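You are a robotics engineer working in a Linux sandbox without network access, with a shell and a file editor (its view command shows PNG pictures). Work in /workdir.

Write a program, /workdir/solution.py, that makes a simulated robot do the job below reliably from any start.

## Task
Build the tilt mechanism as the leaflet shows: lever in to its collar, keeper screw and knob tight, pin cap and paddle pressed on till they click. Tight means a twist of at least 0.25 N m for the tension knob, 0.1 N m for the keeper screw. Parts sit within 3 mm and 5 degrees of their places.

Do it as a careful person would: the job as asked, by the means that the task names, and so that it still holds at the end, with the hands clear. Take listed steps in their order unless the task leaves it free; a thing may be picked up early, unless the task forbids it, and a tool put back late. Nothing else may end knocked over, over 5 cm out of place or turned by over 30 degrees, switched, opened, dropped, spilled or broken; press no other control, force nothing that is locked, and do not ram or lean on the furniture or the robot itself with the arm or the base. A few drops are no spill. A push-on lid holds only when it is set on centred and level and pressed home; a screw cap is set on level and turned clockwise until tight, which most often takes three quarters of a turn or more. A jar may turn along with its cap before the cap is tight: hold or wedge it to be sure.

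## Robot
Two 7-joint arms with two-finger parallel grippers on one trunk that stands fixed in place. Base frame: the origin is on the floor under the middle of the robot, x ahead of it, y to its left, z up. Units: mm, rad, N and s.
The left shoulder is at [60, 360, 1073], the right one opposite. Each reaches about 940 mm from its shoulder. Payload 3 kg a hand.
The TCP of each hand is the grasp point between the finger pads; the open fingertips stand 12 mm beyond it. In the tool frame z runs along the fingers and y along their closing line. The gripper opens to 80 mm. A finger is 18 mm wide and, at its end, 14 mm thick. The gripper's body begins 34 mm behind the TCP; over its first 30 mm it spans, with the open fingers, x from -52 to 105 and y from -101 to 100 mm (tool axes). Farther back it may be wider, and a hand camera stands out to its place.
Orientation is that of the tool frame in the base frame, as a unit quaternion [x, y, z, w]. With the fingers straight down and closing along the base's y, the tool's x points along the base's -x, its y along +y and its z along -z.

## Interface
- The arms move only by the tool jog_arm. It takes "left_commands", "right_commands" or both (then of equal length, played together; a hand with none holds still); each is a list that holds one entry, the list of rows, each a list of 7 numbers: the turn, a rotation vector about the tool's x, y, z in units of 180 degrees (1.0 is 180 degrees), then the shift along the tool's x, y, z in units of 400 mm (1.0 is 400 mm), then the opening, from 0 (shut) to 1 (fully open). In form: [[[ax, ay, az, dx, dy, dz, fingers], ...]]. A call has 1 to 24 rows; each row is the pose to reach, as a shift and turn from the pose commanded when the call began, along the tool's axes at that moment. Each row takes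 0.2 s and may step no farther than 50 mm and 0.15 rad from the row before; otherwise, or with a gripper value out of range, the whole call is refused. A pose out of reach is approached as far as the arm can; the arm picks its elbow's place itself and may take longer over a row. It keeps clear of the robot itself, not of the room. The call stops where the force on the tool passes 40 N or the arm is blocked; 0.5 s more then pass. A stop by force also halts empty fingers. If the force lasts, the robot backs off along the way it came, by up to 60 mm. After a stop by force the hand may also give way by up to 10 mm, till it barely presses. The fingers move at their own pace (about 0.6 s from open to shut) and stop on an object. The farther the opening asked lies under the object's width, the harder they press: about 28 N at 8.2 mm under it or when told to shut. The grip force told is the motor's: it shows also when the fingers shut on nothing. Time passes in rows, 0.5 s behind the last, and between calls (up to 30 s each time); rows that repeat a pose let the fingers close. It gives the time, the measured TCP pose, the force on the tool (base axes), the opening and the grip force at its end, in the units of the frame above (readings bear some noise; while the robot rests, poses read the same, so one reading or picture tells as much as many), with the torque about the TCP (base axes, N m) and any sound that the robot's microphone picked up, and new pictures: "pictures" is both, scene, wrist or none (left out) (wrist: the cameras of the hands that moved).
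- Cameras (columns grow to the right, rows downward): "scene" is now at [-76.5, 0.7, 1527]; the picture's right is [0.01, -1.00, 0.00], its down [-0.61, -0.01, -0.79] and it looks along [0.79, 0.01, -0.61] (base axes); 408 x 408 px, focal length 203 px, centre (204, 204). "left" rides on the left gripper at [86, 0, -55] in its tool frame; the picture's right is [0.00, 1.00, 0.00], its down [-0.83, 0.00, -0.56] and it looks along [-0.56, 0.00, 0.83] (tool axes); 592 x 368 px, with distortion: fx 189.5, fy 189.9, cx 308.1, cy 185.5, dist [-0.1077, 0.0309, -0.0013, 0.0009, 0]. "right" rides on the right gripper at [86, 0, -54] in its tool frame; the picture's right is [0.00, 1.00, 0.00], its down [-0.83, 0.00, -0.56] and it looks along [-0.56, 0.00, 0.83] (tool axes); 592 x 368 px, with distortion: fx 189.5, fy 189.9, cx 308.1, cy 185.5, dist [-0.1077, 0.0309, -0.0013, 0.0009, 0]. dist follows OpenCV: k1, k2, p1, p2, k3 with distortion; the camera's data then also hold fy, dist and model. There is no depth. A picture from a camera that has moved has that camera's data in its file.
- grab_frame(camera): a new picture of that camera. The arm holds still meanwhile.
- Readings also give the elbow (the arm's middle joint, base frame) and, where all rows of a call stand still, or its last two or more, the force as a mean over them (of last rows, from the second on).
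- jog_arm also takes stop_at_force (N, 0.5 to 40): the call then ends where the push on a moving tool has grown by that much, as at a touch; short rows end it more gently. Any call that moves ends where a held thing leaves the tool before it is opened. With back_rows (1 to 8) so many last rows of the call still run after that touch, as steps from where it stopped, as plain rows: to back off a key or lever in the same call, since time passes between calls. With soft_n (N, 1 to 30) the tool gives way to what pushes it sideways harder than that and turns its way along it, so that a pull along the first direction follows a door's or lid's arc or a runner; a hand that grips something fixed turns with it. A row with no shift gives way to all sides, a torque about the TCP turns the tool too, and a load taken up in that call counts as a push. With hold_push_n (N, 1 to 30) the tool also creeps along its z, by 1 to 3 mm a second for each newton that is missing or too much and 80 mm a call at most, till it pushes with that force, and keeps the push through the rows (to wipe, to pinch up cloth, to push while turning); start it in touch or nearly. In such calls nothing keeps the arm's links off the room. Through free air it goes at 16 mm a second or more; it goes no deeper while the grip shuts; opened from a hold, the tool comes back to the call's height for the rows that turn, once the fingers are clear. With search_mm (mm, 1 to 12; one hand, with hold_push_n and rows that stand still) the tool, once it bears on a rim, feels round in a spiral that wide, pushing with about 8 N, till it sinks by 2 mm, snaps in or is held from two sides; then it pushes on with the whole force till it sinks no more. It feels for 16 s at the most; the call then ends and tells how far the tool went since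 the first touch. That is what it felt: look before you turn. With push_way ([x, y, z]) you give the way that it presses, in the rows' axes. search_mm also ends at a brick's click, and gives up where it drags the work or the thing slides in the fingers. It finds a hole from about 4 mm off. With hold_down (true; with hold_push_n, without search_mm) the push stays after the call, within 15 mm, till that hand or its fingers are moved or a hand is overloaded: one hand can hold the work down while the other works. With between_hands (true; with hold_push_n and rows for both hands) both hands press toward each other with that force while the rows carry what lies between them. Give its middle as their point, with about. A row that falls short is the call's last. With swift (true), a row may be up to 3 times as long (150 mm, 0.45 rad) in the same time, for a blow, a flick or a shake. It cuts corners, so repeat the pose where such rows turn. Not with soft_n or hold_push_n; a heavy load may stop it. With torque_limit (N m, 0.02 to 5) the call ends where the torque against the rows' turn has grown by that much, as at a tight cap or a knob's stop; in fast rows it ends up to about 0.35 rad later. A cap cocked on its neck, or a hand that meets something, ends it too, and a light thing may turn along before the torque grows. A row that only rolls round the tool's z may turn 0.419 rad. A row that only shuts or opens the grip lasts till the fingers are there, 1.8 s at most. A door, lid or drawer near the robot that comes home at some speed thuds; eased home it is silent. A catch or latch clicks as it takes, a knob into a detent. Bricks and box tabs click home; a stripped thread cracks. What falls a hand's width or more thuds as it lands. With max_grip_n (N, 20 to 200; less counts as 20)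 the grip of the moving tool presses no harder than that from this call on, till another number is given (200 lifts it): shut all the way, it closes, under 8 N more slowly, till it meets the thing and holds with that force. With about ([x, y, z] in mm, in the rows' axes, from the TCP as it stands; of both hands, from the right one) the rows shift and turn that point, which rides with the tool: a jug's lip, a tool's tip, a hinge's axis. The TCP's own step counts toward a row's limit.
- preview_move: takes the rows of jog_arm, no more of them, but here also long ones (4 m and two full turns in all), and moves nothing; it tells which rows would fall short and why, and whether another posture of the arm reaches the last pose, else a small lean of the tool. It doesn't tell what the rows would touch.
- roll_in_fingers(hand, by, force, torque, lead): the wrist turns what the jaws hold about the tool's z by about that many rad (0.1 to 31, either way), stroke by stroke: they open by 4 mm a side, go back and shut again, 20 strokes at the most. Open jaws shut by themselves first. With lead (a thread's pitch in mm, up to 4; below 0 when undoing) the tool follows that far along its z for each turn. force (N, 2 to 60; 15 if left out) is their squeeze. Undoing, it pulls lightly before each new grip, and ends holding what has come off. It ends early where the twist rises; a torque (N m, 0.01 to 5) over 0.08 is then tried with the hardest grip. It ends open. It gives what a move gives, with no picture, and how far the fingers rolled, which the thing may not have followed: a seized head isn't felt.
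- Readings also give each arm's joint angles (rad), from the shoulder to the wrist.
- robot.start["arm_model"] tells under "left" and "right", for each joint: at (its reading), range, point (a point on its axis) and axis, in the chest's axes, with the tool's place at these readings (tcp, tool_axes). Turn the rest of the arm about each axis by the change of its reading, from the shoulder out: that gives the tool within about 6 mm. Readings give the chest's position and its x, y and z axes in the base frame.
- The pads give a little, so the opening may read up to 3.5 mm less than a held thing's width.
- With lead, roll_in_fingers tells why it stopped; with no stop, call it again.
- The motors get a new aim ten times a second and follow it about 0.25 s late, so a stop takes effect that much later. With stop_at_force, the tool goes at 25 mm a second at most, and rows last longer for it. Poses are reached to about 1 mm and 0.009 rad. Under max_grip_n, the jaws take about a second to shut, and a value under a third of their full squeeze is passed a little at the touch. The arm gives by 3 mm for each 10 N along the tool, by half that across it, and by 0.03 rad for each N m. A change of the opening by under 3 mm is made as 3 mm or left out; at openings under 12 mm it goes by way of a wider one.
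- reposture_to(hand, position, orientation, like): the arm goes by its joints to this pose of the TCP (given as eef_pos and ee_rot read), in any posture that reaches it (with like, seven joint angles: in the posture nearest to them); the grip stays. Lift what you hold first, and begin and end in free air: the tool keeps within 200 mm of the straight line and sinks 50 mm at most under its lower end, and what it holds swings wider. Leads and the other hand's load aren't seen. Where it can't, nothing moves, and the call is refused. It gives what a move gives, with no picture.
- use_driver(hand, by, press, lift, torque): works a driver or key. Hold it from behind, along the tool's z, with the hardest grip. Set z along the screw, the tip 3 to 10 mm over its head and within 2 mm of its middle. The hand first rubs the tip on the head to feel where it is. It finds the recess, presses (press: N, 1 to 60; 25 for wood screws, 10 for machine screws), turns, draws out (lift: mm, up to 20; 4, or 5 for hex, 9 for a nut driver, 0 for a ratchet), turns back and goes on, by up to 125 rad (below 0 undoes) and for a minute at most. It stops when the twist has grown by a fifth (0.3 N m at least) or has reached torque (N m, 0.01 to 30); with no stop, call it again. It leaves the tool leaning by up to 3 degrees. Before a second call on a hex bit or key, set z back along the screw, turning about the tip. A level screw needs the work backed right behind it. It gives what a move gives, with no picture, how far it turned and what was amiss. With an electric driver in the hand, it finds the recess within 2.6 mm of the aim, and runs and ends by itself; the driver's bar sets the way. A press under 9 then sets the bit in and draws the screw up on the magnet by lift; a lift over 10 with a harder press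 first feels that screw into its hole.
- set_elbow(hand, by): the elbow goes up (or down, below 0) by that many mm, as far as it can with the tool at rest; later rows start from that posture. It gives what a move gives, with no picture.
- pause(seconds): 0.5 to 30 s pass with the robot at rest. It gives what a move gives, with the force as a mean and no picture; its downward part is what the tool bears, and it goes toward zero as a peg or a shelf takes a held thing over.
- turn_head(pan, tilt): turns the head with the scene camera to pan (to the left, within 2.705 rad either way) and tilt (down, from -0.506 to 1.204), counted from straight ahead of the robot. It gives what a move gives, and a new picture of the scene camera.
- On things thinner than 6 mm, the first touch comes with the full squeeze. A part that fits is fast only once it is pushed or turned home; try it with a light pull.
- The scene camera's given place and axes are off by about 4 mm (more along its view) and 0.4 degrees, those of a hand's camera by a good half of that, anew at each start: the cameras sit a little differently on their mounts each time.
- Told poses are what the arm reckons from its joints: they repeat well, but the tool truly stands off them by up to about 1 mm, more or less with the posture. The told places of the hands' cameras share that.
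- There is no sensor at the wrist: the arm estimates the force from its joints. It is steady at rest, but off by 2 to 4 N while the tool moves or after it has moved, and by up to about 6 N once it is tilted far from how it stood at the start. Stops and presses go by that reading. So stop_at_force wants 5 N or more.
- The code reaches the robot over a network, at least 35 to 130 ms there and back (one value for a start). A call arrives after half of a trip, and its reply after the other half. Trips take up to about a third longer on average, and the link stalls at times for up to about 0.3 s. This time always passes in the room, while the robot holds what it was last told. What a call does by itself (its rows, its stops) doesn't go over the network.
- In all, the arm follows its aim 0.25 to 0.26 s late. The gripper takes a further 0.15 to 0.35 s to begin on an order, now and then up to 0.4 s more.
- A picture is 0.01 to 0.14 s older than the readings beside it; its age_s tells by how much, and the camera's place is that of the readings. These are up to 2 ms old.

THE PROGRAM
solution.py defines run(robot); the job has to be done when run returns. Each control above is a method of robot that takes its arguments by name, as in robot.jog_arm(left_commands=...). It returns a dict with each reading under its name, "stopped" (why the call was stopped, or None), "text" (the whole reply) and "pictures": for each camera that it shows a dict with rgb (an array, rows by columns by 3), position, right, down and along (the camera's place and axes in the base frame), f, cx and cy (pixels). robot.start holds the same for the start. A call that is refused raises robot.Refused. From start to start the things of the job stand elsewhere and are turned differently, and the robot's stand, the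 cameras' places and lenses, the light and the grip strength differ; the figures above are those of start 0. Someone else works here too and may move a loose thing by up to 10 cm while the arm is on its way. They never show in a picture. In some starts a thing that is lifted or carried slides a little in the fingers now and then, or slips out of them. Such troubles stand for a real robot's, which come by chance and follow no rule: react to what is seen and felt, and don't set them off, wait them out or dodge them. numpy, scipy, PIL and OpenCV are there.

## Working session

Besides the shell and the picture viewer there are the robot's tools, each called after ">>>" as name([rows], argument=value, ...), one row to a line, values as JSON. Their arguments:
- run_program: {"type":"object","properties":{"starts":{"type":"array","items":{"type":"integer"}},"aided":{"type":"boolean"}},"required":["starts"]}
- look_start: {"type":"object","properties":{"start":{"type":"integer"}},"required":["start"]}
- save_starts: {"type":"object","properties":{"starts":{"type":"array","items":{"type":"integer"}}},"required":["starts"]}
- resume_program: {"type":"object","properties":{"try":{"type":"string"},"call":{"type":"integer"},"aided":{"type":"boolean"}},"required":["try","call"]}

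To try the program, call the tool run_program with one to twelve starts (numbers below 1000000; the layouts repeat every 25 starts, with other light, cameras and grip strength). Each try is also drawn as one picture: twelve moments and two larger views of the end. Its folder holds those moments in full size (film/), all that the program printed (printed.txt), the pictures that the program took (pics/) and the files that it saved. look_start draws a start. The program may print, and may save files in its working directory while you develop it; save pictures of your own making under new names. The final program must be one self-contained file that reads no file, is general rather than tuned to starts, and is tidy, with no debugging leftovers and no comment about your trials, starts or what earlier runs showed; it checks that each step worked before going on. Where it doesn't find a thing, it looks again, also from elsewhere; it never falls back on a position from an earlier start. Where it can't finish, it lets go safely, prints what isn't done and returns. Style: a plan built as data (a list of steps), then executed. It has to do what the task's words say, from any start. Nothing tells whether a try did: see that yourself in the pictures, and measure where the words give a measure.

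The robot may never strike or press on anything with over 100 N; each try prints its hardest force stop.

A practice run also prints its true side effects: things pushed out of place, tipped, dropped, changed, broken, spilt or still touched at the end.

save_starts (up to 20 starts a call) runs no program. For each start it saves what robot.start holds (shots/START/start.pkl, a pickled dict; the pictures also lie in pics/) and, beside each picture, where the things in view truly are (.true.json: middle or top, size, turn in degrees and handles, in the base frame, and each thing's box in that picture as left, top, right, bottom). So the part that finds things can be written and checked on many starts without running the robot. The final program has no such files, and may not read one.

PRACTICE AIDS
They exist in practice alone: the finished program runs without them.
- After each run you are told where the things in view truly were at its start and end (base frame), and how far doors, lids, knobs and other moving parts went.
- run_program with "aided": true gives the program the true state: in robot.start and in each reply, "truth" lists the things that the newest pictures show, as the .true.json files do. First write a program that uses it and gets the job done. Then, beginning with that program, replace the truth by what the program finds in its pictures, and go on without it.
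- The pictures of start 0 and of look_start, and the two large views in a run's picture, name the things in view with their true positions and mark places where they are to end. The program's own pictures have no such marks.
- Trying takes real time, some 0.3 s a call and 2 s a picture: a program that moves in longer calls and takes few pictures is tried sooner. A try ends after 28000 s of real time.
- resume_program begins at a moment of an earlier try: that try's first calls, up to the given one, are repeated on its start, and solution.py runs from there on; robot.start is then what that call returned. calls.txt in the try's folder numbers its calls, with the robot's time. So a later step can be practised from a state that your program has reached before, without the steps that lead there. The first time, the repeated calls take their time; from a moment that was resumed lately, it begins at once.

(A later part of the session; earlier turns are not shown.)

>>> run_program(starts=[174,175,176,177,178,179,180,181,182,183,184,185])

```text
start 174: the program ran to its end; ended at 3557 s after 1486 calls; force stops 0; side effects: tilt screw on the floor; picture: runs/070_start174/film.png
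truly, at the start (base frame, mm): mechanism plate middle [797.0, 41.0, 790.0], turned -89.0 degrees; rubber stop middle [815.0, 198.0, 756.0], turned -36.0 degrees; rocker housing middle [698.0, 200.0, 787.0], turned 100.0 degrees; pivot pin middle [628.0, 320.0, 763.0], turned -179.0 degrees; tension spring middle [852.0, 276.0, 769.0], turned -12.0 degrees; spring sleeve middle [572.0, 426.0, 764.0], turned -51.0 degrees; spring washer middle [758.0, 326.0, 758.0], turned -89.0 degrees; height lever middle [631.0, -191.0, 763.0], turned -179.0 degrees; lever keeper middle [762.0, -327.0, 769.0], turned -164.0 degrees; short gas lift middle [693.0, -240.0, 777.0], turned 1.0 degrees; pin cap middle [769.0, -135.0, 757.0], turned -177.0 degrees; tension knob middle [766.0, 468.0, 765.0], turned 103.0 degrees; keeper screw middle [693.0, -440.0, 753.0], turned -118.0 degrees; height paddle middle [774.0, -248.0, 757.0], turned 95.0 degrees; cross screwdriver middle [846.0, -248.0, 764.0], turned -89.0 degrees
truly, at the end (base frame, mm): mechanism plate middle [711.0, 56.0, 790.0], turned -99.0 degrees; rocker housing middle [725.0, 54.0, 808.0], turned -99.0 degrees; pivot pin middle [717.0, 58.0, 791.0], turned -9.0 degrees; tension spring middle [775.0, 45.0, 794.0], turned -45.0 degrees; spring sleeve middle [776.0, 45.0, 792.0], turned 108.0 degrees; spring washer middle [775.0, 46.0, 816.0], turned -114.0 degrees; height lever middle [655.0, -4.0, 799.0], turned 167.0 degrees; lever keeper middle [647.0, 20.0, 808.0], turned -99.0 degrees; short gas lift middle [686.0, -542.0, 765.0], turned 59.0 degrees; pin cap middle [710.0, 14.0, 791.0], turned 171.0 degrees; tension knob middle [775.0, 46.0, 840.0], turned -11.0 degrees; height paddle middle [773.0,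 -247.0, 757.0], turned 91.0 degrees; cross screwdriver middle [748.0, -429.0, 766.0], turned 97.0 degrees
find the parts
bring the plate within reach of both hands
calibrate the hand cameras on the plate
set the rubber stop on its peg
lower the housing between the cheeks
push the pivot pin through
press the pin cap on
set the spring over the stud
set the sleeve over the spring
lay the washer on the spring
screw the tension knob on tight
  trouble: the left hand did not get through: stopped in row 7 (left hand): the held thing left the tool; the commanded pose is now the measured one
screw the tension knob on tight
push the lever in to its collar
set the keeper over the lever
set the keeper screw in its hole
  trouble: the right hand did not get through: stopped in row 10 (right hand): the held thing left the tool; the commanded pose is now the measured one
set the keeper screw in its hole
  trouble: the screw is no longer where it was
set the keeper screw in its hole
  trouble: the screw is no longer where it was
set the keeper screw in its hole
  trouble: the screw is no longer where it was
set the keeper screw in its hole
  trouble: the screw is no longer where it was
set the keeper screw in its hole
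  trouble: the screw is no longer where it was
set the keeper screw in its hole
  trouble: the right hand did not get hold of the screw
set the keeper screw in its hole
  trouble: the screw is no longer where it was
set the keeper screw in its hole
  trouble: the screw did not stay in the right hand
Not done: set the keeper screw in its hole; tighten the keeper screw; put the screwdriver back; press the paddle on; stand the gas lift in the socket; take the hands away

start 175: the program ran to its end; ended at 1543 s after 634 calls; force stops 0; side effects: none; picture: runs/070_start175/film.png
truly, at the start (base frame, mm): mechanism plate middle [790.0, 40.0, 790.0], turned -90.0 degrees; rubber stop middle [793.0, 190.0, 756.0], turned -55.0 degrees; rocker housing middle [883.0, 233.0, 787.0], turned 175.0 degrees; pivot pin middle [626.0, 321.0, 763.0], turned -180.0 degrees; tension spring middle [742.0, 238.0, 769.0], turned -172.0 degrees; spring sleeve middle [668.0, 465.0, 764.0], turned -113.0 degrees; spring washer middle [755.0, 325.0, 758.0], turned -90.0 degrees; height lever middle [621.0, -190.0, 763.0], turned -180.0 degrees; lever keeper middle [678.0, -375.0, 769.0], turned 100.0 degrees; short gas lift middle [682.0, -240.0, 777.0], turned 0.0 degrees; pin cap middle [793.0, -341.0, 757.0], turned -54.0 degrees; tension knob middle [799.0, 399.0, 770.0], turned 126.0 degrees; keeper screw middle [626.0, -462.0, 744.0], turned 16.0 degrees; height paddle middle [763.0, -249.0, 757.0], turned 97.0 degrees; cross screwdriver middle [835.0, -250.0, 764.0], turned -90.0 degrees; mechanism parts board middle [760.0, 0.0, 757.0], turned -90.0 degrees
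truly, at the end (base frame, mm): mechanism plate middle [705.0, 50.0, 790.0], turned -101.0 degrees; rocker housing middle [720.0, 47.0, 808.0], turned -101.0 degrees; pivot pin middle [711.0, 50.0, 791.0], turned -11.0 degrees; tension spring middle [769.0, 38.0, 794.0], turned 163.0 degrees; spring sleeve middle [769.0, 39.0, 792.0], turned 29.0 degrees; spring washer middle [769.0, 38.0, 816.0], turned -25.0 degrees; height lever middle [648.0, -9.0, 799.0], turned 166.0 degrees; lever keeper middle [640.0, 16.0, 808.0], turned -102.0 degrees; short gas lift middle [686.0, 54.0, 921.0], turned -26.0 degrees; pin cap middle [703.0, 7.0, 791.0], turned 169.0 degrees; tension knob middle [769.0, 38.0, 840.0], turned 54.0 degrees; keeper screw middle [623.0, 19.0, 804.0], turned -5.0 degrees; height paddle middle [626.0, -134.0, 797.0], turned 162.0 degrees
find the parts
bring the plate within reach of both hands
calibrate the hand cameras on the plate
set the rubber stop on its peg
lower the housing between the cheeks
push the pivot pin through
press the pin cap on
set the spring over the stud
set the sleeve over the spring
lay the washer on the spring
screw the tension knob on tight
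push the lever in to its collar
set the keeper over the lever
set the keeper screw in its hole
tighten the keeper screw
put the screwdriver back
press the paddle on
stand the gas lift in the socket
take the hands away
The tilt mechanism is built.

start 176: the program ran to its end; ended at 1489 s after 603 calls; force stops 0; side effects: none; picture: runs/070_start176/film.png
truly, at the start (base frame, mm): mechanism plate middle [787.0, 156.0, 790.0], turned -91.0 degrees; rubber stop middle [672.0, 409.0, 756.0], turned 87.0 degrees; rocker housing middle [745.0, 308.0, 787.0], turned -94.0 degrees; pivot pin middle [628.0, 440.0, 763.0], turned 179.0 degrees; tension spring middle [833.0, 404.0, 769.0], turned -6.0 degrees; spring sleeve middle [731.0, 504.0, 767.0], turned -91.0 degrees; spring washer middle [757.0, 442.0, 758.0], turned -91.0 degrees; height lever middle [614.0, -71.0, 763.0], turned 179.0 degrees; lever keeper middle [735.0, -237.0, 769.0], turned -179.0 degrees; short gas lift middle [674.0, -122.0, 777.0], turned -1.0 degrees; pin cap middle [697.0, -251.0, 757.0], turned -127.0 degrees; tension knob middle [573.0, 552.0, 765.0], turned -74.0 degrees; keeper screw middle [664.0, -312.0, 753.0], turned 12.0 degrees; height paddle middle [755.0, -132.0, 757.0], turned 93.0 degrees; cross screwdriver middle [827.0, -135.0, 764.0], turned -91.0 degrees; mechanism parts board middle [756.0, 117.0, 757.0], turned -91.0 degrees
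truly, at the end (base frame, mm): mechanism plate middle [703.0, 172.0, 790.0], turned -101.0 degrees; rocker housing middle [718.0, 170.0, 808.0], turned -101.0 degrees; tension spring middle [766.0, 161.0, 794.0], turned -47.0 degrees; spring sleeve middle [767.0, 161.0, 792.0], turned -11.0 degrees; spring washer middle [766.0, 160.0, 816.0], turned -117.0 degrees; height lever middle [645.0, 113.0, 799.0], turned -7.0 degrees; lever keeper middle [637.0, 139.0, 808.0], turned -103.0 degrees; short gas lift middle [683.0, 176.0, 921.0], turned 4.0 degrees; pin cap middle [701.0, 130.0, 791.0], turned -11.0 degrees; tension knob middle [767.0, 160.0, 840.0], turned -106.0 degrees; keeper screw middle [621.0, 142.0, 804.0], turned 137.0 degrees; height paddle middle [621.0, -11.0, 797.0], turned 2.0 degrees
find the parts
bring the plate within reach of both hands
calibrate the hand cameras on the plate
set the rubber stop on its peg
lower the housing between the cheeks
push the pivot pin through
press the pin cap on
set the spring over the stud
set the sleeve over the spring
lay the washer on the spring
screw the tension knob on tight
push the lever in to its collar
set the keeper over the lever
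set the keeper screw in its hole
tighten the keeper screw
put the screwdriver back
press the paddle on
stand the gas lift in the socket
take the hands away
The tilt mechanism is built.

start 177: the program ran to its end; ended at 1978 s after 947 calls; force stops 0; side effects: tilt lever on the floor; picture: runs/070_start177/film.png
truly, at the start (base frame, mm): mechanism plate middle [798.0, 141.0, 790.0], turned -89.0 degrees; rubber stop middle [837.0, 315.0, 756.0], turned -48.0 degrees; rocker housing middle [701.0, 299.0, 787.0], turned -89.0 degrees; pivot pin middle [630.0, 419.0, 763.0], turned -179.0 degrees; tension spring middle [845.0, 413.0, 769.0], turned -106.0 degrees; spring sleeve middle [703.0, 543.0, 767.0], turned -46.0 degrees; spring washer middle [759.0, 425.0, 758.0], turned -89.0 degrees; height lever middle [632.0, -92.0, 763.0], turned -179.0 degrees; lever keeper middle [740.0, 9.0, 769.0], turned -149.0 degrees; short gas lift middle [694.0, -141.0, 777.0], turned 1.0 degrees; pin cap middle [732.0, -282.0, 757.0], turned 96.0 degrees; tension knob middle [788.0, 497.0, 770.0], turned -55.0 degrees; keeper screw middle [614.0, -334.0, 753.0], turned 26.0 degrees; height paddle middle [775.0, -149.0, 757.0], turned 95.0 degrees; cross screwdriver middle [847.0, -149.0, 764.0], turned -89.0 degrees; mechanism parts board middle [769.0, 100.0, 757.0], turned -89.0 degrees
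truly, at the end (base frame, mm): mechanism plate middle [712.0, 153.0, 790.0], turned -99.0 degrees; rocker housing middle [727.0, 151.0, 808.0], turned -99.0 degrees; pivot pin middle [718.0, 153.0, 792.0], turned -9.0 degrees; tension spring middle [775.0, 142.0, 794.0], turned -131.0 degrees; spring sleeve middle [776.0, 142.0, 792.0], turned 125.0 degrees; spring washer middle [776.0, 142.0, 816.0], turned -159.0 degrees; height lever middle [464.0, 235.0, 8.0], turned 38.0 degrees; lever keeper middle [683.0, 112.0, 796.0], turned -99.0 degrees; short gas lift middle [693.0, -141.0, 777.0], turned 1.0 degrees; pin cap middle [712.0, 110.0, 792.0], turned -8.0 degrees; tension knob middle [777.0, 143.0, 840.0], turned -99.0 degrees; height paddle middle [775.0, -149.0, 757.0], turned 104.0 degrees
find the parts
bring the plate within reach of both hands
calibrate the hand cameras on the plate
set the rubber stop on its peg
lower the housing between the cheeks
push the pivot pin through
  trouble: the pin did not stay in the left hand
push the pivot pin through
  trouble: the pin does not go in
push the pivot pin through
press the pin cap on
set the spring over the stud
set the sleeve over the spring
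lay the washer on the spring
screw the tension knob on tight
push the lever in to its collar
  trouble: the lever is not in its seat
push the lever in to its collar
set the keeper over the lever
  trouble: the keeper does not go in
set the keeper over the lever
  trouble: the keeper does not go in
set the keeper over the lever
  trouble: the keeper does not go in
set the keeper over the lever
  trouble: the keeper does not go in
set the keeper over the lever
  trouble: the keeper does not go in
set the keeper over the lever
  trouble: the keeper does not go in
set the keeper over the lever
  trouble: the keeper does not go in
set the keeper over the lever
  trouble: the keeper does not go in
set the keeper over the lever
  trouble: the keeper is not in its seat
Not done: set the keeper over the lever; set the keeper screw in its hole; tighten the keeper screw; put the screwdriver back; press the paddle on; stand the gas lift in the socket; take the hands away

start 178: the program ran to its end; ended at 1980 s after 824 calls; force stops 0; side effects: none; picture: runs/070_start178/film.png
truly, at the start (base frame, mm): mechanism plate middle [778.0, 61.0, 790.0], turned 86.0 degrees; rubber stop middle [829.0, 363.0, 756.0], turned 136.0 degrees; rocker housing middle [701.0, 205.0, 787.0], turned -91.0 degrees; pivot pin middle [634.0, 327.0, 763.0], turned 179.0 degrees; tension spring middle [823.0, 274.0, 769.0], turned -175.0 degrees; spring sleeve middle [854.0, 440.0, 767.0], turned 24.0 degrees; spring washer middle [763.0, 328.0, 758.0], turned -91.0 degrees; height lever middle [619.0, -184.0, 763.0], turned 179.0 degrees; lever keeper middle [721.0, -398.0, 769.0], turned -110.0 degrees; short gas lift middle [679.0, -235.0, 777.0], turned -1.0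 degrees; pin cap middle [750.0, -346.0, 757.0], turned -91.0 degrees; tension knob middle [617.0, 430.0, 770.0], turned -41.0 degrees; keeper screw middle [552.0, -212.0, 744.0], turned -31.0 degrees; height paddle middle [760.0, -246.0, 757.0], turned 92.0 degrees; cross screwdriver middle [832.0, -248.0, 764.0], turned -91.0 degrees; mechanism parts board middle [762.0, 3.0, 757.0], turned -91.0 degrees
truly, at the end (base frame, mm): mechanism plate middle [707.0, 53.0, 790.0], turned -101.0 degrees; rocker housing middle [721.0, 51.0, 808.0], turned -101.0 degrees; pivot pin middle [713.0, 53.0, 791.0], turned 169.0 degrees; tension spring middle [770.0, 41.0, 794.0], turned 159.0 degrees; spring sleeve middle [770.0, 42.0, 792.0], turned -113.0 degrees; spring washer middle [770.0, 41.0, 816.0], turned -117.0 degrees; height lever middle [649.0, -5.0, 799.0], turned 165.0 degrees; lever keeper middle [640.0, 20.0, 808.0], turned -104.0 degrees; short gas lift middle [687.0, 58.0, 921.0], turned -26.0 degrees; pin cap middle [704.0, 10.0, 791.0], turned -11.0 degrees; tension knob middle [770.0, 41.0, 840.0], turned -45.0 degrees; keeper screw middle [624.0, 24.0, 804.0], turned -47.0 degrees; height paddle middle [624.0, -130.0, 797.0], turned 31.0 degrees
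find the parts
bring the plate within reach of both hands
calibrate the hand cameras on the plate
set the rubber stop on its peg
  trouble: the left hand did not get through: stopped in row 15 (left hand): the held thing left the tool; the commanded pose is now the measured one
set the rubber stop on its peg
  trouble: the left hand did not get through: stopped in row 8 (left hand): the held thing left the tool; the commanded pose is now the measured one
set the rubber stop on its peg
  trouble: the left hand did not get hold of the stop
set the rubber stop on its peg
lower the housing between the cheeks
push the pivot pin through
press the pin cap on
set the spring over the stud
set the sleeve over the spring
lay the washer on the spring
screw the tension knob on tight
push the lever in to its collar
set the keeper over the lever
set the keeper screw in its hole
tighten the keeper screw
  trouble: the left hand did not get through: stopped in row 9 (left hand): the held thing left the tool; the commanded pose is now the measured one
tighten the keeper screw
put the screwdriver back
press the paddle on
stand the gas lift in the socket
take the hands away
The tilt mechanism is built.

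start 179: the program ran to its end; ended at 1681 s after 681 calls; force stops 0; side effects: none; picture: runs/070_start179/film.png
truly, at the start (base frame, mm): mechanism plate middle [797.0, 143.0, 790.0], turned -89.0 degrees; rubber stop middle [677.0, 261.0, 756.0], turned -46.0 degrees; rocker housing middle [711.0, 320.0, 787.0], turned -89.0 degrees; pivot pin middle [627.0, 421.0, 763.0], turned -179.0 degrees; tension spring middle [823.0, 278.0, 769.0], turned -116.0 degrees; spring sleeve middle [801.0, 515.0, 767.0], turned -76.0 degrees; spring washer middle [756.0, 427.0, 758.0], turned -89.0 degrees; height lever middle [632.0, -90.0, 763.0], turned -179.0 degrees; lever keeper middle [713.0, -304.0, 769.0], turned -89.0 degrees; short gas lift middle [695.0, -139.0, 777.0], turned 1.0 degrees; pin cap middle [815.0, -296.0, 757.0], turned 156.0 degrees; tension knob middle [601.0, 508.0, 770.0], turned -87.0 degrees; height paddle middle [776.0, -146.0, 757.0], turned 95.0 degrees; mechanism parts board middle [768.0, 103.0, 757.0], turned -89.0 degrees; cross screwdriver middle [848.0, -146.0, 764.0], turned -89.0 degrees
truly, at the end (base frame, mm): mechanism plate middle [713.0, 156.0, 790.0], turned -99.0 degrees; rocker housing middle [727.0, 153.0, 808.0], turned -98.0 degrees; tension spring middle [777.0, 145.0, 794.0], turned -48.0 degrees; spring sleeve middle [778.0, 146.0, 792.0], turned 66.0 degrees; spring washer middle [777.0, 147.0, 816.0], turned -114.0 degrees; height lever middle [657.0, 95.0, 799.0], turned 168.0 degrees; lever keeper middle [648.0, 119.0, 808.0], turned -100.0 degrees; short gas lift middle [693.0, 158.0, 921.0], turned -1.0 degrees; pin cap middle [712.0, 114.0, 791.0], turned -9.0 degrees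; tension knob middle [777.0, 146.0, 840.0], turned -100.0 degrees; keeper screw middle [632.0, 122.0, 804.0], turned 152.0 degrees; height paddle middle [639.0, -31.0, 797.0], turned 6.0 degrees
find the parts
bring the plate within reach of both hands
calibrate the hand cameras on the plate
set the rubber stop on its peg
lower the housing between the cheeks
push the pivot pin through
press the pin cap on
set the spring over the stud
set the sleeve over the spring
lay the washer on the spring
screw the tension knob on tight
push the lever in to its collar
set the keeper over the lever
set the keeper screw in its hole
tighten the keeper screw
put the screwdriver back
press the paddle on
stand the gas lift in the socket
take the hands away
The tilt mechanism is built.

start 180: the program ran to its end; ended at 1472 s after 619 calls; force stops 0; side effects: none; picture: runs/070_start180/film.png
truly, at the start (base frame, mm): mechanism plate middle [801.0, 56.0, 790.0], turned 90.0 degrees; rubber stop middle [872.0, 332.0, 756.0], turned 140.0 degrees; rocker housing middle [704.0, 193.0, 787.0], turned -91.0 degrees; pivot pin middle [636.0, 315.0, 763.0], turned 179.0 degrees; tension spring middle [890.0, 245.0, 769.0], turned -18.0 degrees; spring sleeve middle [611.0, 455.0, 764.0], turned -32.0 degrees; spring washer middle [765.0, 317.0, 758.0], turned -91.0 degrees; height lever middle [625.0, -196.0, 763.0], turned 179.0 degrees; lever keeper middle [737.0, -393.0, 769.0], turned -27.0 degrees; short gas lift middle [686.0, -247.0, 777.0], turned 0.0 degrees; pin cap middle [780.0, -404.0, 757.0], turned -160.0 degrees; tension knob middle [764.0, 434.0, 770.0], turned -114.0 degrees; keeper screw middle [617.0, -352.0, 753.0], turned 146.0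 degrees; height paddle middle [767.0, -257.0, 757.0], turned 94.0 degrees; cross screwdriver middle [839.0, -259.0, 764.0], turned -91.0 degrees; mechanism parts board middle [767.0, -8.0, 757.0], turned -91.0 degrees
truly, at the end (base frame, mm): mechanism plate middle [713.0, 46.0, 790.0], turned -101.0 degrees; rocker housing middle [727.0, 43.0, 808.0], turned -100.0 degrees; pivot pin middle [719.0, 46.0, 791.0], turned -10.0 degrees; tension spring middle [777.0, 35.0, 794.0], turned -57.0 degrees; spring sleeve middle [777.0, 33.0, 792.0], turned 115.0 degrees; spring washer middle [776.0, 34.0, 816.0], turned -86.0 degrees; height lever middle [655.0, -13.0, 799.0], turned 166.0 degrees; lever keeper middle [647.0, 12.0, 808.0], turned -102.0 degrees; short gas lift middle [693.0, 49.0, 921.0], turned -26.0 degrees; pin cap middle [711.0, 3.0, 791.0], turned -10.0 degrees; tension knob middle [777.0, 34.0, 840.0], turned -178.0 degrees; keeper screw middle [631.0, 15.0, 804.0], turned 175.0 degrees; height paddle middle [633.0, -138.0, 797.0], turned 156.0 degrees
find the parts
bring the plate within reach of both hands
calibrate the hand cameras on the plate
set the rubber stop on its peg
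lower the housing between the cheeks
push the pivot pin through
press the pin cap on
set the spring over the stud
set the sleeve over the spring
lay the washer on the spring
screw the tension knob on tight
push the lever in to its collar
set the keeper over the lever
set the keeper screw in its hole
tighten the keeper screw
put the screwdriver back
press the paddle on
stand the gas lift in the socket
take the hands away
The tilt mechanism is built.

start 181: the program ran to its end; ended at 3193 s after 1242 calls; force stops 0; side effects: none; picture: runs/070_start181/film.png
truly, at the start (base frame, mm): mechanism plate middle [790.0, 90.0, 790.0], turned -90.0 degrees; rubber stop middle [666.0, 316.0, 756.0], turned -2.0 degrees; rocker housing middle [695.0, 250.0, 787.0], turned -90.0 degrees; pivot pin middle [626.0, 371.0, 763.0], turned -180.0 degrees; tension spring middle [805.0, 368.0, 769.0], turned -98.0 degrees; spring sleeve middle [839.0, 483.0, 767.0], turned 41.0 degrees; spring washer middle [755.0, 375.0, 758.0], turned -90.0 degrees; height lever middle [621.0, -140.0, 763.0], turned -180.0 degrees; lever keeper middle [793.0, -112.0, 769.0], turned 176.0 degrees; short gas lift middle [682.0, -190.0, 777.0], turned 0.0 degrees; pin cap middle [780.0, -302.0, 757.0], turned 22.0 degrees; tension knob middle [662.0, 516.0, 765.0], turned 74.0 degrees; keeper screw middle [577.0, -279.0, 744.0], turned 148.0 degrees; height paddle middle [763.0, -199.0, 757.0], turned 94.0 degrees; cross screwdriver middle [835.0, -200.0, 764.0], turned -90.0 degrees; mechanism parts board middle [760.0, 50.0, 757.0], turned -90.0 degrees
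truly, at the end (base frame, mm): mechanism plate middle [692.0, 139.0, 790.0], turned -113.0 degrees; rocker housing middle [706.0, 134.0, 808.0], turned -113.0 degrees; pivot pin middle [699.0, 138.0, 791.0], turned -23.0 degrees; tension spring middle [751.0, 114.0, 794.0], turned -151.0 degrees; spring sleeve middle [750.0, 113.0, 792.0], turned -38.0 degrees; spring washer middle [752.0, 114.0, 816.0], turned -131.0 degrees; height lever middle [623.0, 95.0, 799.0], turned 153.0 degrees; lever keeper middle [628.0, 117.0, 813.0], turned -113.0 degrees; short gas lift middle [681.0, -190.0, 777.0], turned 0.0 degrees; pin cap middle [681.0, 98.0, 791.0], turned 157.0 degrees; tension knob middle [752.0, 114.0, 840.0], turned -32.0 degrees; keeper screw middle [572.0, 160.0, 772.0], turned -88.0 degrees; height paddle middle [764.0, -199.0, 757.0], turned 101.0 degrees
find the parts
bring the plate within reach of both hands
calibrate the hand cameras on the plate
set the rubber stop on its peg
lower the housing between the cheeks
push the pivot pin through
press the pin cap on
set the spring over the stud
set the sleeve over the spring
  trouble: the left hand did not get through: stopped in row 6 (left hand): the held thing left the tool; the commanded pose is now the measured one
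set the sleeve over the spring
lay the washer on the spring
  trouble: the left hand did not get through: stopped in row 9 (left hand): the held thing left the tool; the commanded pose is now the measured one
lay the washer on the spring
screw the tension knob on tight
push the lever in to its collar
set the keeper over the lever
  trouble: the right hand did not get through: stopped in row 1 (right hand): the held thing left the tool; the commanded pose is now the measured one
set the keeper over the lever
set the keeper screw in its hole
  trouble: the screw does not go in
set the keeper screw in its hole
  trouble: the screw does not go in
set the keeper screw in its hole
tighten the keeper screw
  trouble: the left hand did not get through: stopped in row 3 (left hand): the force on the tool changed by as much as was asked; the commanded pose now lies on the row's line, as far along as the tool got
tighten the keeper screw
  trouble: the left hand did not get through: stopped in row 7 (left hand): the held thing left the tool; the commanded pose is now the measured one
tighten the keeper screw
  trouble: the keeper is not in its seat
set the keeper over the lever
  trouble: the screw is not in its seat
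set the keeper over the lever
  trouble: the right hand did not get hold of the keeper
set the keeper over the lever
  trouble: the right hand did not get hold of the keeper
set the keeper over the lever
  trouble: the right hand did not get hold of the keeper
set the keeper over the lever
  trouble: the keeper is no longer where it was
set the keeper over the lever
  trouble: the right hand did not get hold of the keeper
set the keeper over the lever
  trouble: the right hand did not get hold of the keeper
set the keeper over the lever
  trouble: the right hand did not get hold of the keeper
Not done: set the keeper over the lever; set the keeper screw in its hole; tighten the keeper screw; put the screwdriver back; press the paddle on; stand the gas lift in the socket; take the hands away

start 182: the program ran to its end; ended at 1510 s after 652 calls; force stops 0; side effects: none; picture: runs/070_start182/film.png
truly, at the start (base frame, mm): mechanism plate middle [790.0, 40.0, 790.0], turned -90.0 degrees; rubber stop middle [875.0, 160.0, 756.0], turned -20.0 degrees; rocker housing middle [728.0, 210.0, 787.0], turned -120.0 degrees; pivot pin middle [626.0, 321.0, 763.0], turned -180.0 degrees; tension spring middle [685.0, 328.0, 769.0], turned -90.0 degrees; spring sleeve middle [650.0, 423.0, 767.0], turned -44.0 degrees; spring washer middle [755.0, 325.0, 758.0], turned -90.0 degrees; height lever middle [621.0, -190.0, 763.0], turned -180.0 degrees; lever keeper middle [694.0, -386.0, 769.0], turned 63.0 degrees; short gas lift middle [682.0, -240.0, 777.0], turned 0.0 degrees; pin cap middle [766.0, -178.0, 757.0], turned 175.0 degrees; tension knob middle [847.0, 422.0, 770.0], turned -44.0 degrees; keeper screw middle [702.0, -436.0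, 753.0], turned 141.0 degrees; height paddle middle [763.0, -249.0, 757.0], turned 94.0 degrees; cross screwdriver middle [835.0, -250.0, 764.0], turned -90.0 degrees; mechanism parts board middle [760.0, 0.0, 757.0], turned -90.0 degrees
truly, at the end (base frame, mm): mechanism plate middle [705.0, 46.0, 790.0], turned -102.0 degrees; rocker housing middle [719.0, 43.0, 808.0], turned -102.0 degrees; pivot pin middle [711.0, 46.0, 791.0], turned 168.0 degrees; tension spring middle [768.0, 33.0, 794.0], turned -131.0 degrees; spring sleeve middle [768.0, 33.0, 792.0], turned 95.0 degrees; spring washer middle [768.0, 33.0, 816.0], turned -117.0 degrees; height lever middle [646.0, -12.0, 799.0], turned 165.0 degrees; lever keeper middle [639.0, 14.0, 808.0], turned -103.0 degrees; short gas lift middle [685.0, 50.0, 921.0], turned -27.0 degrees; pin cap middle [702.0, 3.0, 791.0], turned -12.0 degrees; tension knob middle [768.0, 33.0, 840.0], turned -153.0 degrees; keeper screw middle [622.0, 17.0, 804.0], turned 144.0 degrees; height paddle middle [621.0, -136.0, 797.0], turned 18.0 degrees
truly, parts that move: spares box inner wall turns from 90 (shut) to 0 (open) degrees: 0 at the start, 0 to 0 on the way, 0 at the end
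find the parts
bring the plate within reach of both hands
calibrate the hand cameras on the plate
set the rubber stop on its peg
lower the housing between the cheeks
push the pivot pin through
press the pin cap on
set the spring over the stud
set the sleeve over the spring
lay the washer on the spring
screw the tension knob on tight
push the lever in to its collar
set the keeper over the lever
set the keeper screw in its hole
tighten the keeper screw
put the screwdriver back
press the paddle on
stand the gas lift in the socket
take the hands away
The tilt mechanism is built.

start 183: the program ran to its end; ended at 1712 s after 725 calls; force stops 0; side effects: none; picture: runs/070_start183/film.png
truly, at the start (base frame, mm): mechanism plate middle [822.0, 128.0, 790.0], turned -91.0 degrees; rubber stop middle [822.0, 295.0, 756.0], turned -95.0 degrees; rocker housing middle [695.0, 300.0, 787.0], turned -90.0 degrees; pivot pin middle [626.0, 421.0, 763.0], turned -180.0 degrees; tension spring middle [836.0, 383.0, 769.0], turned 147.0 degrees; spring sleeve middle [633.0, 523.0, 767.0], turned 38.0 degrees; spring washer middle [755.0, 425.0, 758.0], turned -90.0 degrees; height lever middle [621.0, -90.0, 763.0], turned -180.0 degrees; lever keeper middle [688.0, -281.0, 769.0], turned 87.0 degrees; short gas lift middle [682.0, -140.0, 777.0], turned 0.0 degrees; pin cap middle [775.0, -82.0, 757.0], turned -156.0 degrees; tension knob middle [762.0, 538.0, 770.0], turned 33.0 degrees; height paddle middle [763.0, -149.0, 757.0], turned 96.0 degrees; cross screwdriver middle [835.0, -150.0, 764.0], turned -90.0 degrees; mechanism parts board middle [760.0, 100.0, 757.0], turned -90.0 degrees
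truly, at the end (base frame, mm): mechanism plate middle [705.0, 154.0, 790.0], turned -100.0 degrees; rocker housing middle [720.0, 152.0, 808.0], turned -100.0 degrees; tension spring middle [769.0, 144.0, 794.0], turned 106.0 degrees; spring sleeve middle [769.0, 143.0, 792.0], turned 162.0 degrees; spring washer middle [768.0, 143.0, 816.0], turned -130.0 degrees; height lever middle [647.0, 95.0, 799.0], turned -6.0 degrees; lever keeper middle [639.0, 121.0, 808.0], turned -101.0 degrees; short gas lift middle [685.0, 158.0, 921.0], turned 2.0 degrees; pin cap middle [703.0, 113.0, 791.0], turned 170.0 degrees; tension knob middle [769.0, 143.0, 840.0], turned 2.0 degrees; keeper screw middle [623.0, 123.0, 804.0], turned 154.0 degrees; height paddle middle [624.0, -30.0, 797.0], turned -7.0 degrees
find the parts
bring the plate within reach of both hands
  trouble: the left hand did not get through: stopped in row 5 (left hand): the held thing left the tool; the commanded pose is now the measured one
bring the plate within reach of both hands
calibrate the hand cameras on the plate
set the rubber stop on its peg
lower the housing between the cheeks
push the pivot pin through
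press the pin cap on
set the spring over the stud
set the sleeve over the spring
lay the washer on the spring
screw the tension knob on tight
push the lever in to its collar
set the keeper over the lever
set the keeper screw in its hole
tighten the keeper screw
put the screwdriver back
  trouble: the right hand did not get through: stopped in row 2 (right hand): the held thing left the tool; the commanded pose is now the measured one
put the screwdriver back
press the paddle on
stand the gas lift in the socket
  trouble: the gas lift did not stay in the right hand
stand the gas lift in the socket
  trouble: the right hand did not get through: out of reach
stand the gas lift in the socket
take the hands away
The tilt mechanism is built.

start 184: the program ran to its end; ended at 1530 s after 636 calls; force stops 0; side effects: none; picture: runs/070_start184/film.png
truly, at the start (base frame, mm): mechanism plate middle [790.0, 90.0, 790.0], turned -90.0 degrees; rubber stop middle [687.0, 220.0, 756.0], turned -64.0 degrees; rocker housing middle [858.0, 242.0, 787.0], turned -96.0 degrees; pivot pin middle [626.0, 371.0, 763.0], turned -180.0 degrees; tension spring middle [810.0, 378.0, 769.0], turned 109.0 degrees; spring sleeve middle [576.0, 263.0, 765.0], turned -79.0 degrees; spring washer middle [755.0, 375.0, 758.0], turned -90.0 degrees; height lever middle [621.0, -140.0, 763.0], turned -180.0 degrees; lever keeper middle [687.0, -321.0, 769.0], turned 103.0 degrees; short gas lift middle [682.0, -190.0, 777.0], turned 0.0 degrees; pin cap middle [787.0, -136.0, 757.0], turned -179.0 degrees; tension knob middle [787.0, 462.0, 770.0], turned -113.0 degrees; keeper screw middle [616.0, -390.0, 753.0], turned -169.0 degrees; height paddle middle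 [763.0, -199.0, 757.0], turned 96.0 degrees; cross screwdriver middle [835.0, -200.0, 764.0], turned -90.0 degrees; mechanism parts board middle [760.0, 50.0, 757.0], turned -90.0 degrees
truly, at the end (base frame, mm): mechanism plate middle [705.0, 104.0, 790.0], turned -100.0 degrees; rocker housing middle [719.0, 101.0, 808.0], turned -100.0 degrees; pivot pin middle [711.0, 104.0, 791.0], turned 170.0 degrees; tension spring middle [769.0, 93.0, 794.0], turned 54.0 degrees; spring sleeve middle [770.0, 92.0, 792.0], turned 157.0 degrees; spring washer middle [769.0, 92.0, 816.0], turned -145.0 degrees; height lever middle [649.0, 44.0, 799.0], turned 167.0 degrees; lever keeper middle [640.0, 69.0, 808.0], turned -101.0 degrees; short gas lift middle [685.0, 107.0, 921.0], turned -18.0 degrees; pin cap middle [704.0, 60.0, 791.0], turned -10.0 degrees; tension knob middle [769.0, 93.0, 840.0], turned -174.0 degrees; keeper screw middle [624.0, 72.0, 804.0], turned 128.0 degrees; height paddle middle [628.0, -82.0, 797.0], turned 36.0 degrees
find the parts
bring the plate within reach of both hands
calibrate the hand cameras on the plate
set the rubber stop on its peg
lower the housing between the cheeks
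push the pivot pin through
press the pin cap on
set the spring over the stud
set the sleeve over the spring
lay the washer on the spring
screw the tension knob on tight
push the lever in to its collar
set the keeper over the lever
set the keeper screw in its hole
tighten the keeper screw
put the screwdriver back
press the paddle on
stand the gas lift in the socket
take the hands away
The tilt mechanism is built.

start 185: the program ran to its end; ended at 1641 s after 693 calls; force stops 0; side effects: none; picture: runs/070_start185/film.png
truly, at the start (base frame, mm): mechanism plate middle [838.0, 19.0, 790.0], turned -170.0 degrees; rubber stop middle [656.0, 120.0, 756.0], turned -17.0 degrees; rocker housing middle [695.0, 200.0, 787.0], turned -90.0 degrees; pivot pin middle [626.0, 321.0, 763.0], turned -180.0 degrees; tension spring middle [820.0, 357.0, 769.0], turned 137.0 degrees; spring sleeve middle [672.0, 445.0, 767.0], turned 139.0 degrees; spring washer middle [755.0, 325.0, 758.0], turned -90.0 degrees; height lever middle [621.0, -190.0, 763.0], turned -180.0 degrees; lever keeper middle [765.0, -408.0, 769.0], turned -44.0 degrees; short gas lift middle [682.0, -240.0, 777.0], turned 0.0 degrees; pin cap middle [781.0, -342.0, 757.0], turned -54.0 degrees; tension knob middle [753.0, 405.0, 770.0], turned -90.0 degrees; keeper screw middle [572.0, -258.0, 744.0], turned 90.0 degrees; height paddle middle [763.0, -249.0, 757.0], turned 97.0 degrees; cross screwdriver middle [835.0, -250.0, 764.0], turned -90.0 degrees; mechanism parts board middle [760.0, 0.0, 757.0], turned -90.0 degrees
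truly, at the end (base frame, mm): mechanism plate middle [704.0, 55.0, 790.0], turned -100.0 degrees; rocker housing middle [719.0, 53.0, 808.0], turned -100.0 degrees; pivot pin middle [711.0, 55.0, 791.0], turned 170.0 degrees; tension spring middle [768.0, 45.0, 794.0], turned 98.0 degrees; spring sleeve middle [768.0, 45.0, 792.0], turned -50.0 degrees; spring washer middle [768.0, 44.0, 816.0], turned -40.0 degrees; height lever middle [648.0, -5.0, 799.0], turned 167.0 degrees; lever keeper middle [640.0, 21.0, 808.0], turned -101.0 degrees; short gas lift middle [684.0, 58.0, 921.0], turned -39.0 degrees; pin cap middle [703.0, 12.0, 791.0], turned 170.0 degrees; tension knob middle [769.0, 44.0, 840.0], turned 166.0 degrees; keeper screw middle [623.0, 23.0, 804.0], turned 152.0 degrees; height paddle middle [628.0, -130.0, 797.0], turned 2.0 degrees
find the parts
bring the plate within reach of both hands
calibrate the hand cameras on the plate
set the rubber stop on its peg
lower the housing between the cheeks
push the pivot pin through
press the pin cap on
set the spring over the stud
set the sleeve over the spring
lay the washer on the spring
screw the tension knob on tight
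push the lever in to its collar
set the keeper over the lever
set the keeper screw in its hole
tighten the keeper screw
put the screwdriver back
press the paddle on
stand the gas lift in the socket
take the hands away
The tilt mechanism is built.
```

```bash
cd /workdir; cmp solution.py runs/070_start174/solution.py && echo unchanged; for s in 177; do echo $s $(ls runs/070_start$s/pics/*.png | xargs -n1 basename | sed 's/.png//; s/_right/r/; s/_left/l/' | sort -n | awk '{n=$1+0} n>330 && n<640' | tr '\n' ' '); done
```

```text
unchanged
177 338l 342l 344l 347l 355l 365l 368l 371l 375l 383l 390l 393l 395l 398l 401l 408l 420l 423r 425r 428r 432r 438r 467r 469r 471r 473r 475r 477r 480r 484r 492r 521r 524r 526r 529r 534r 541r 573r 579r 582r 584r 587r 591r 599r 631r 637r
```

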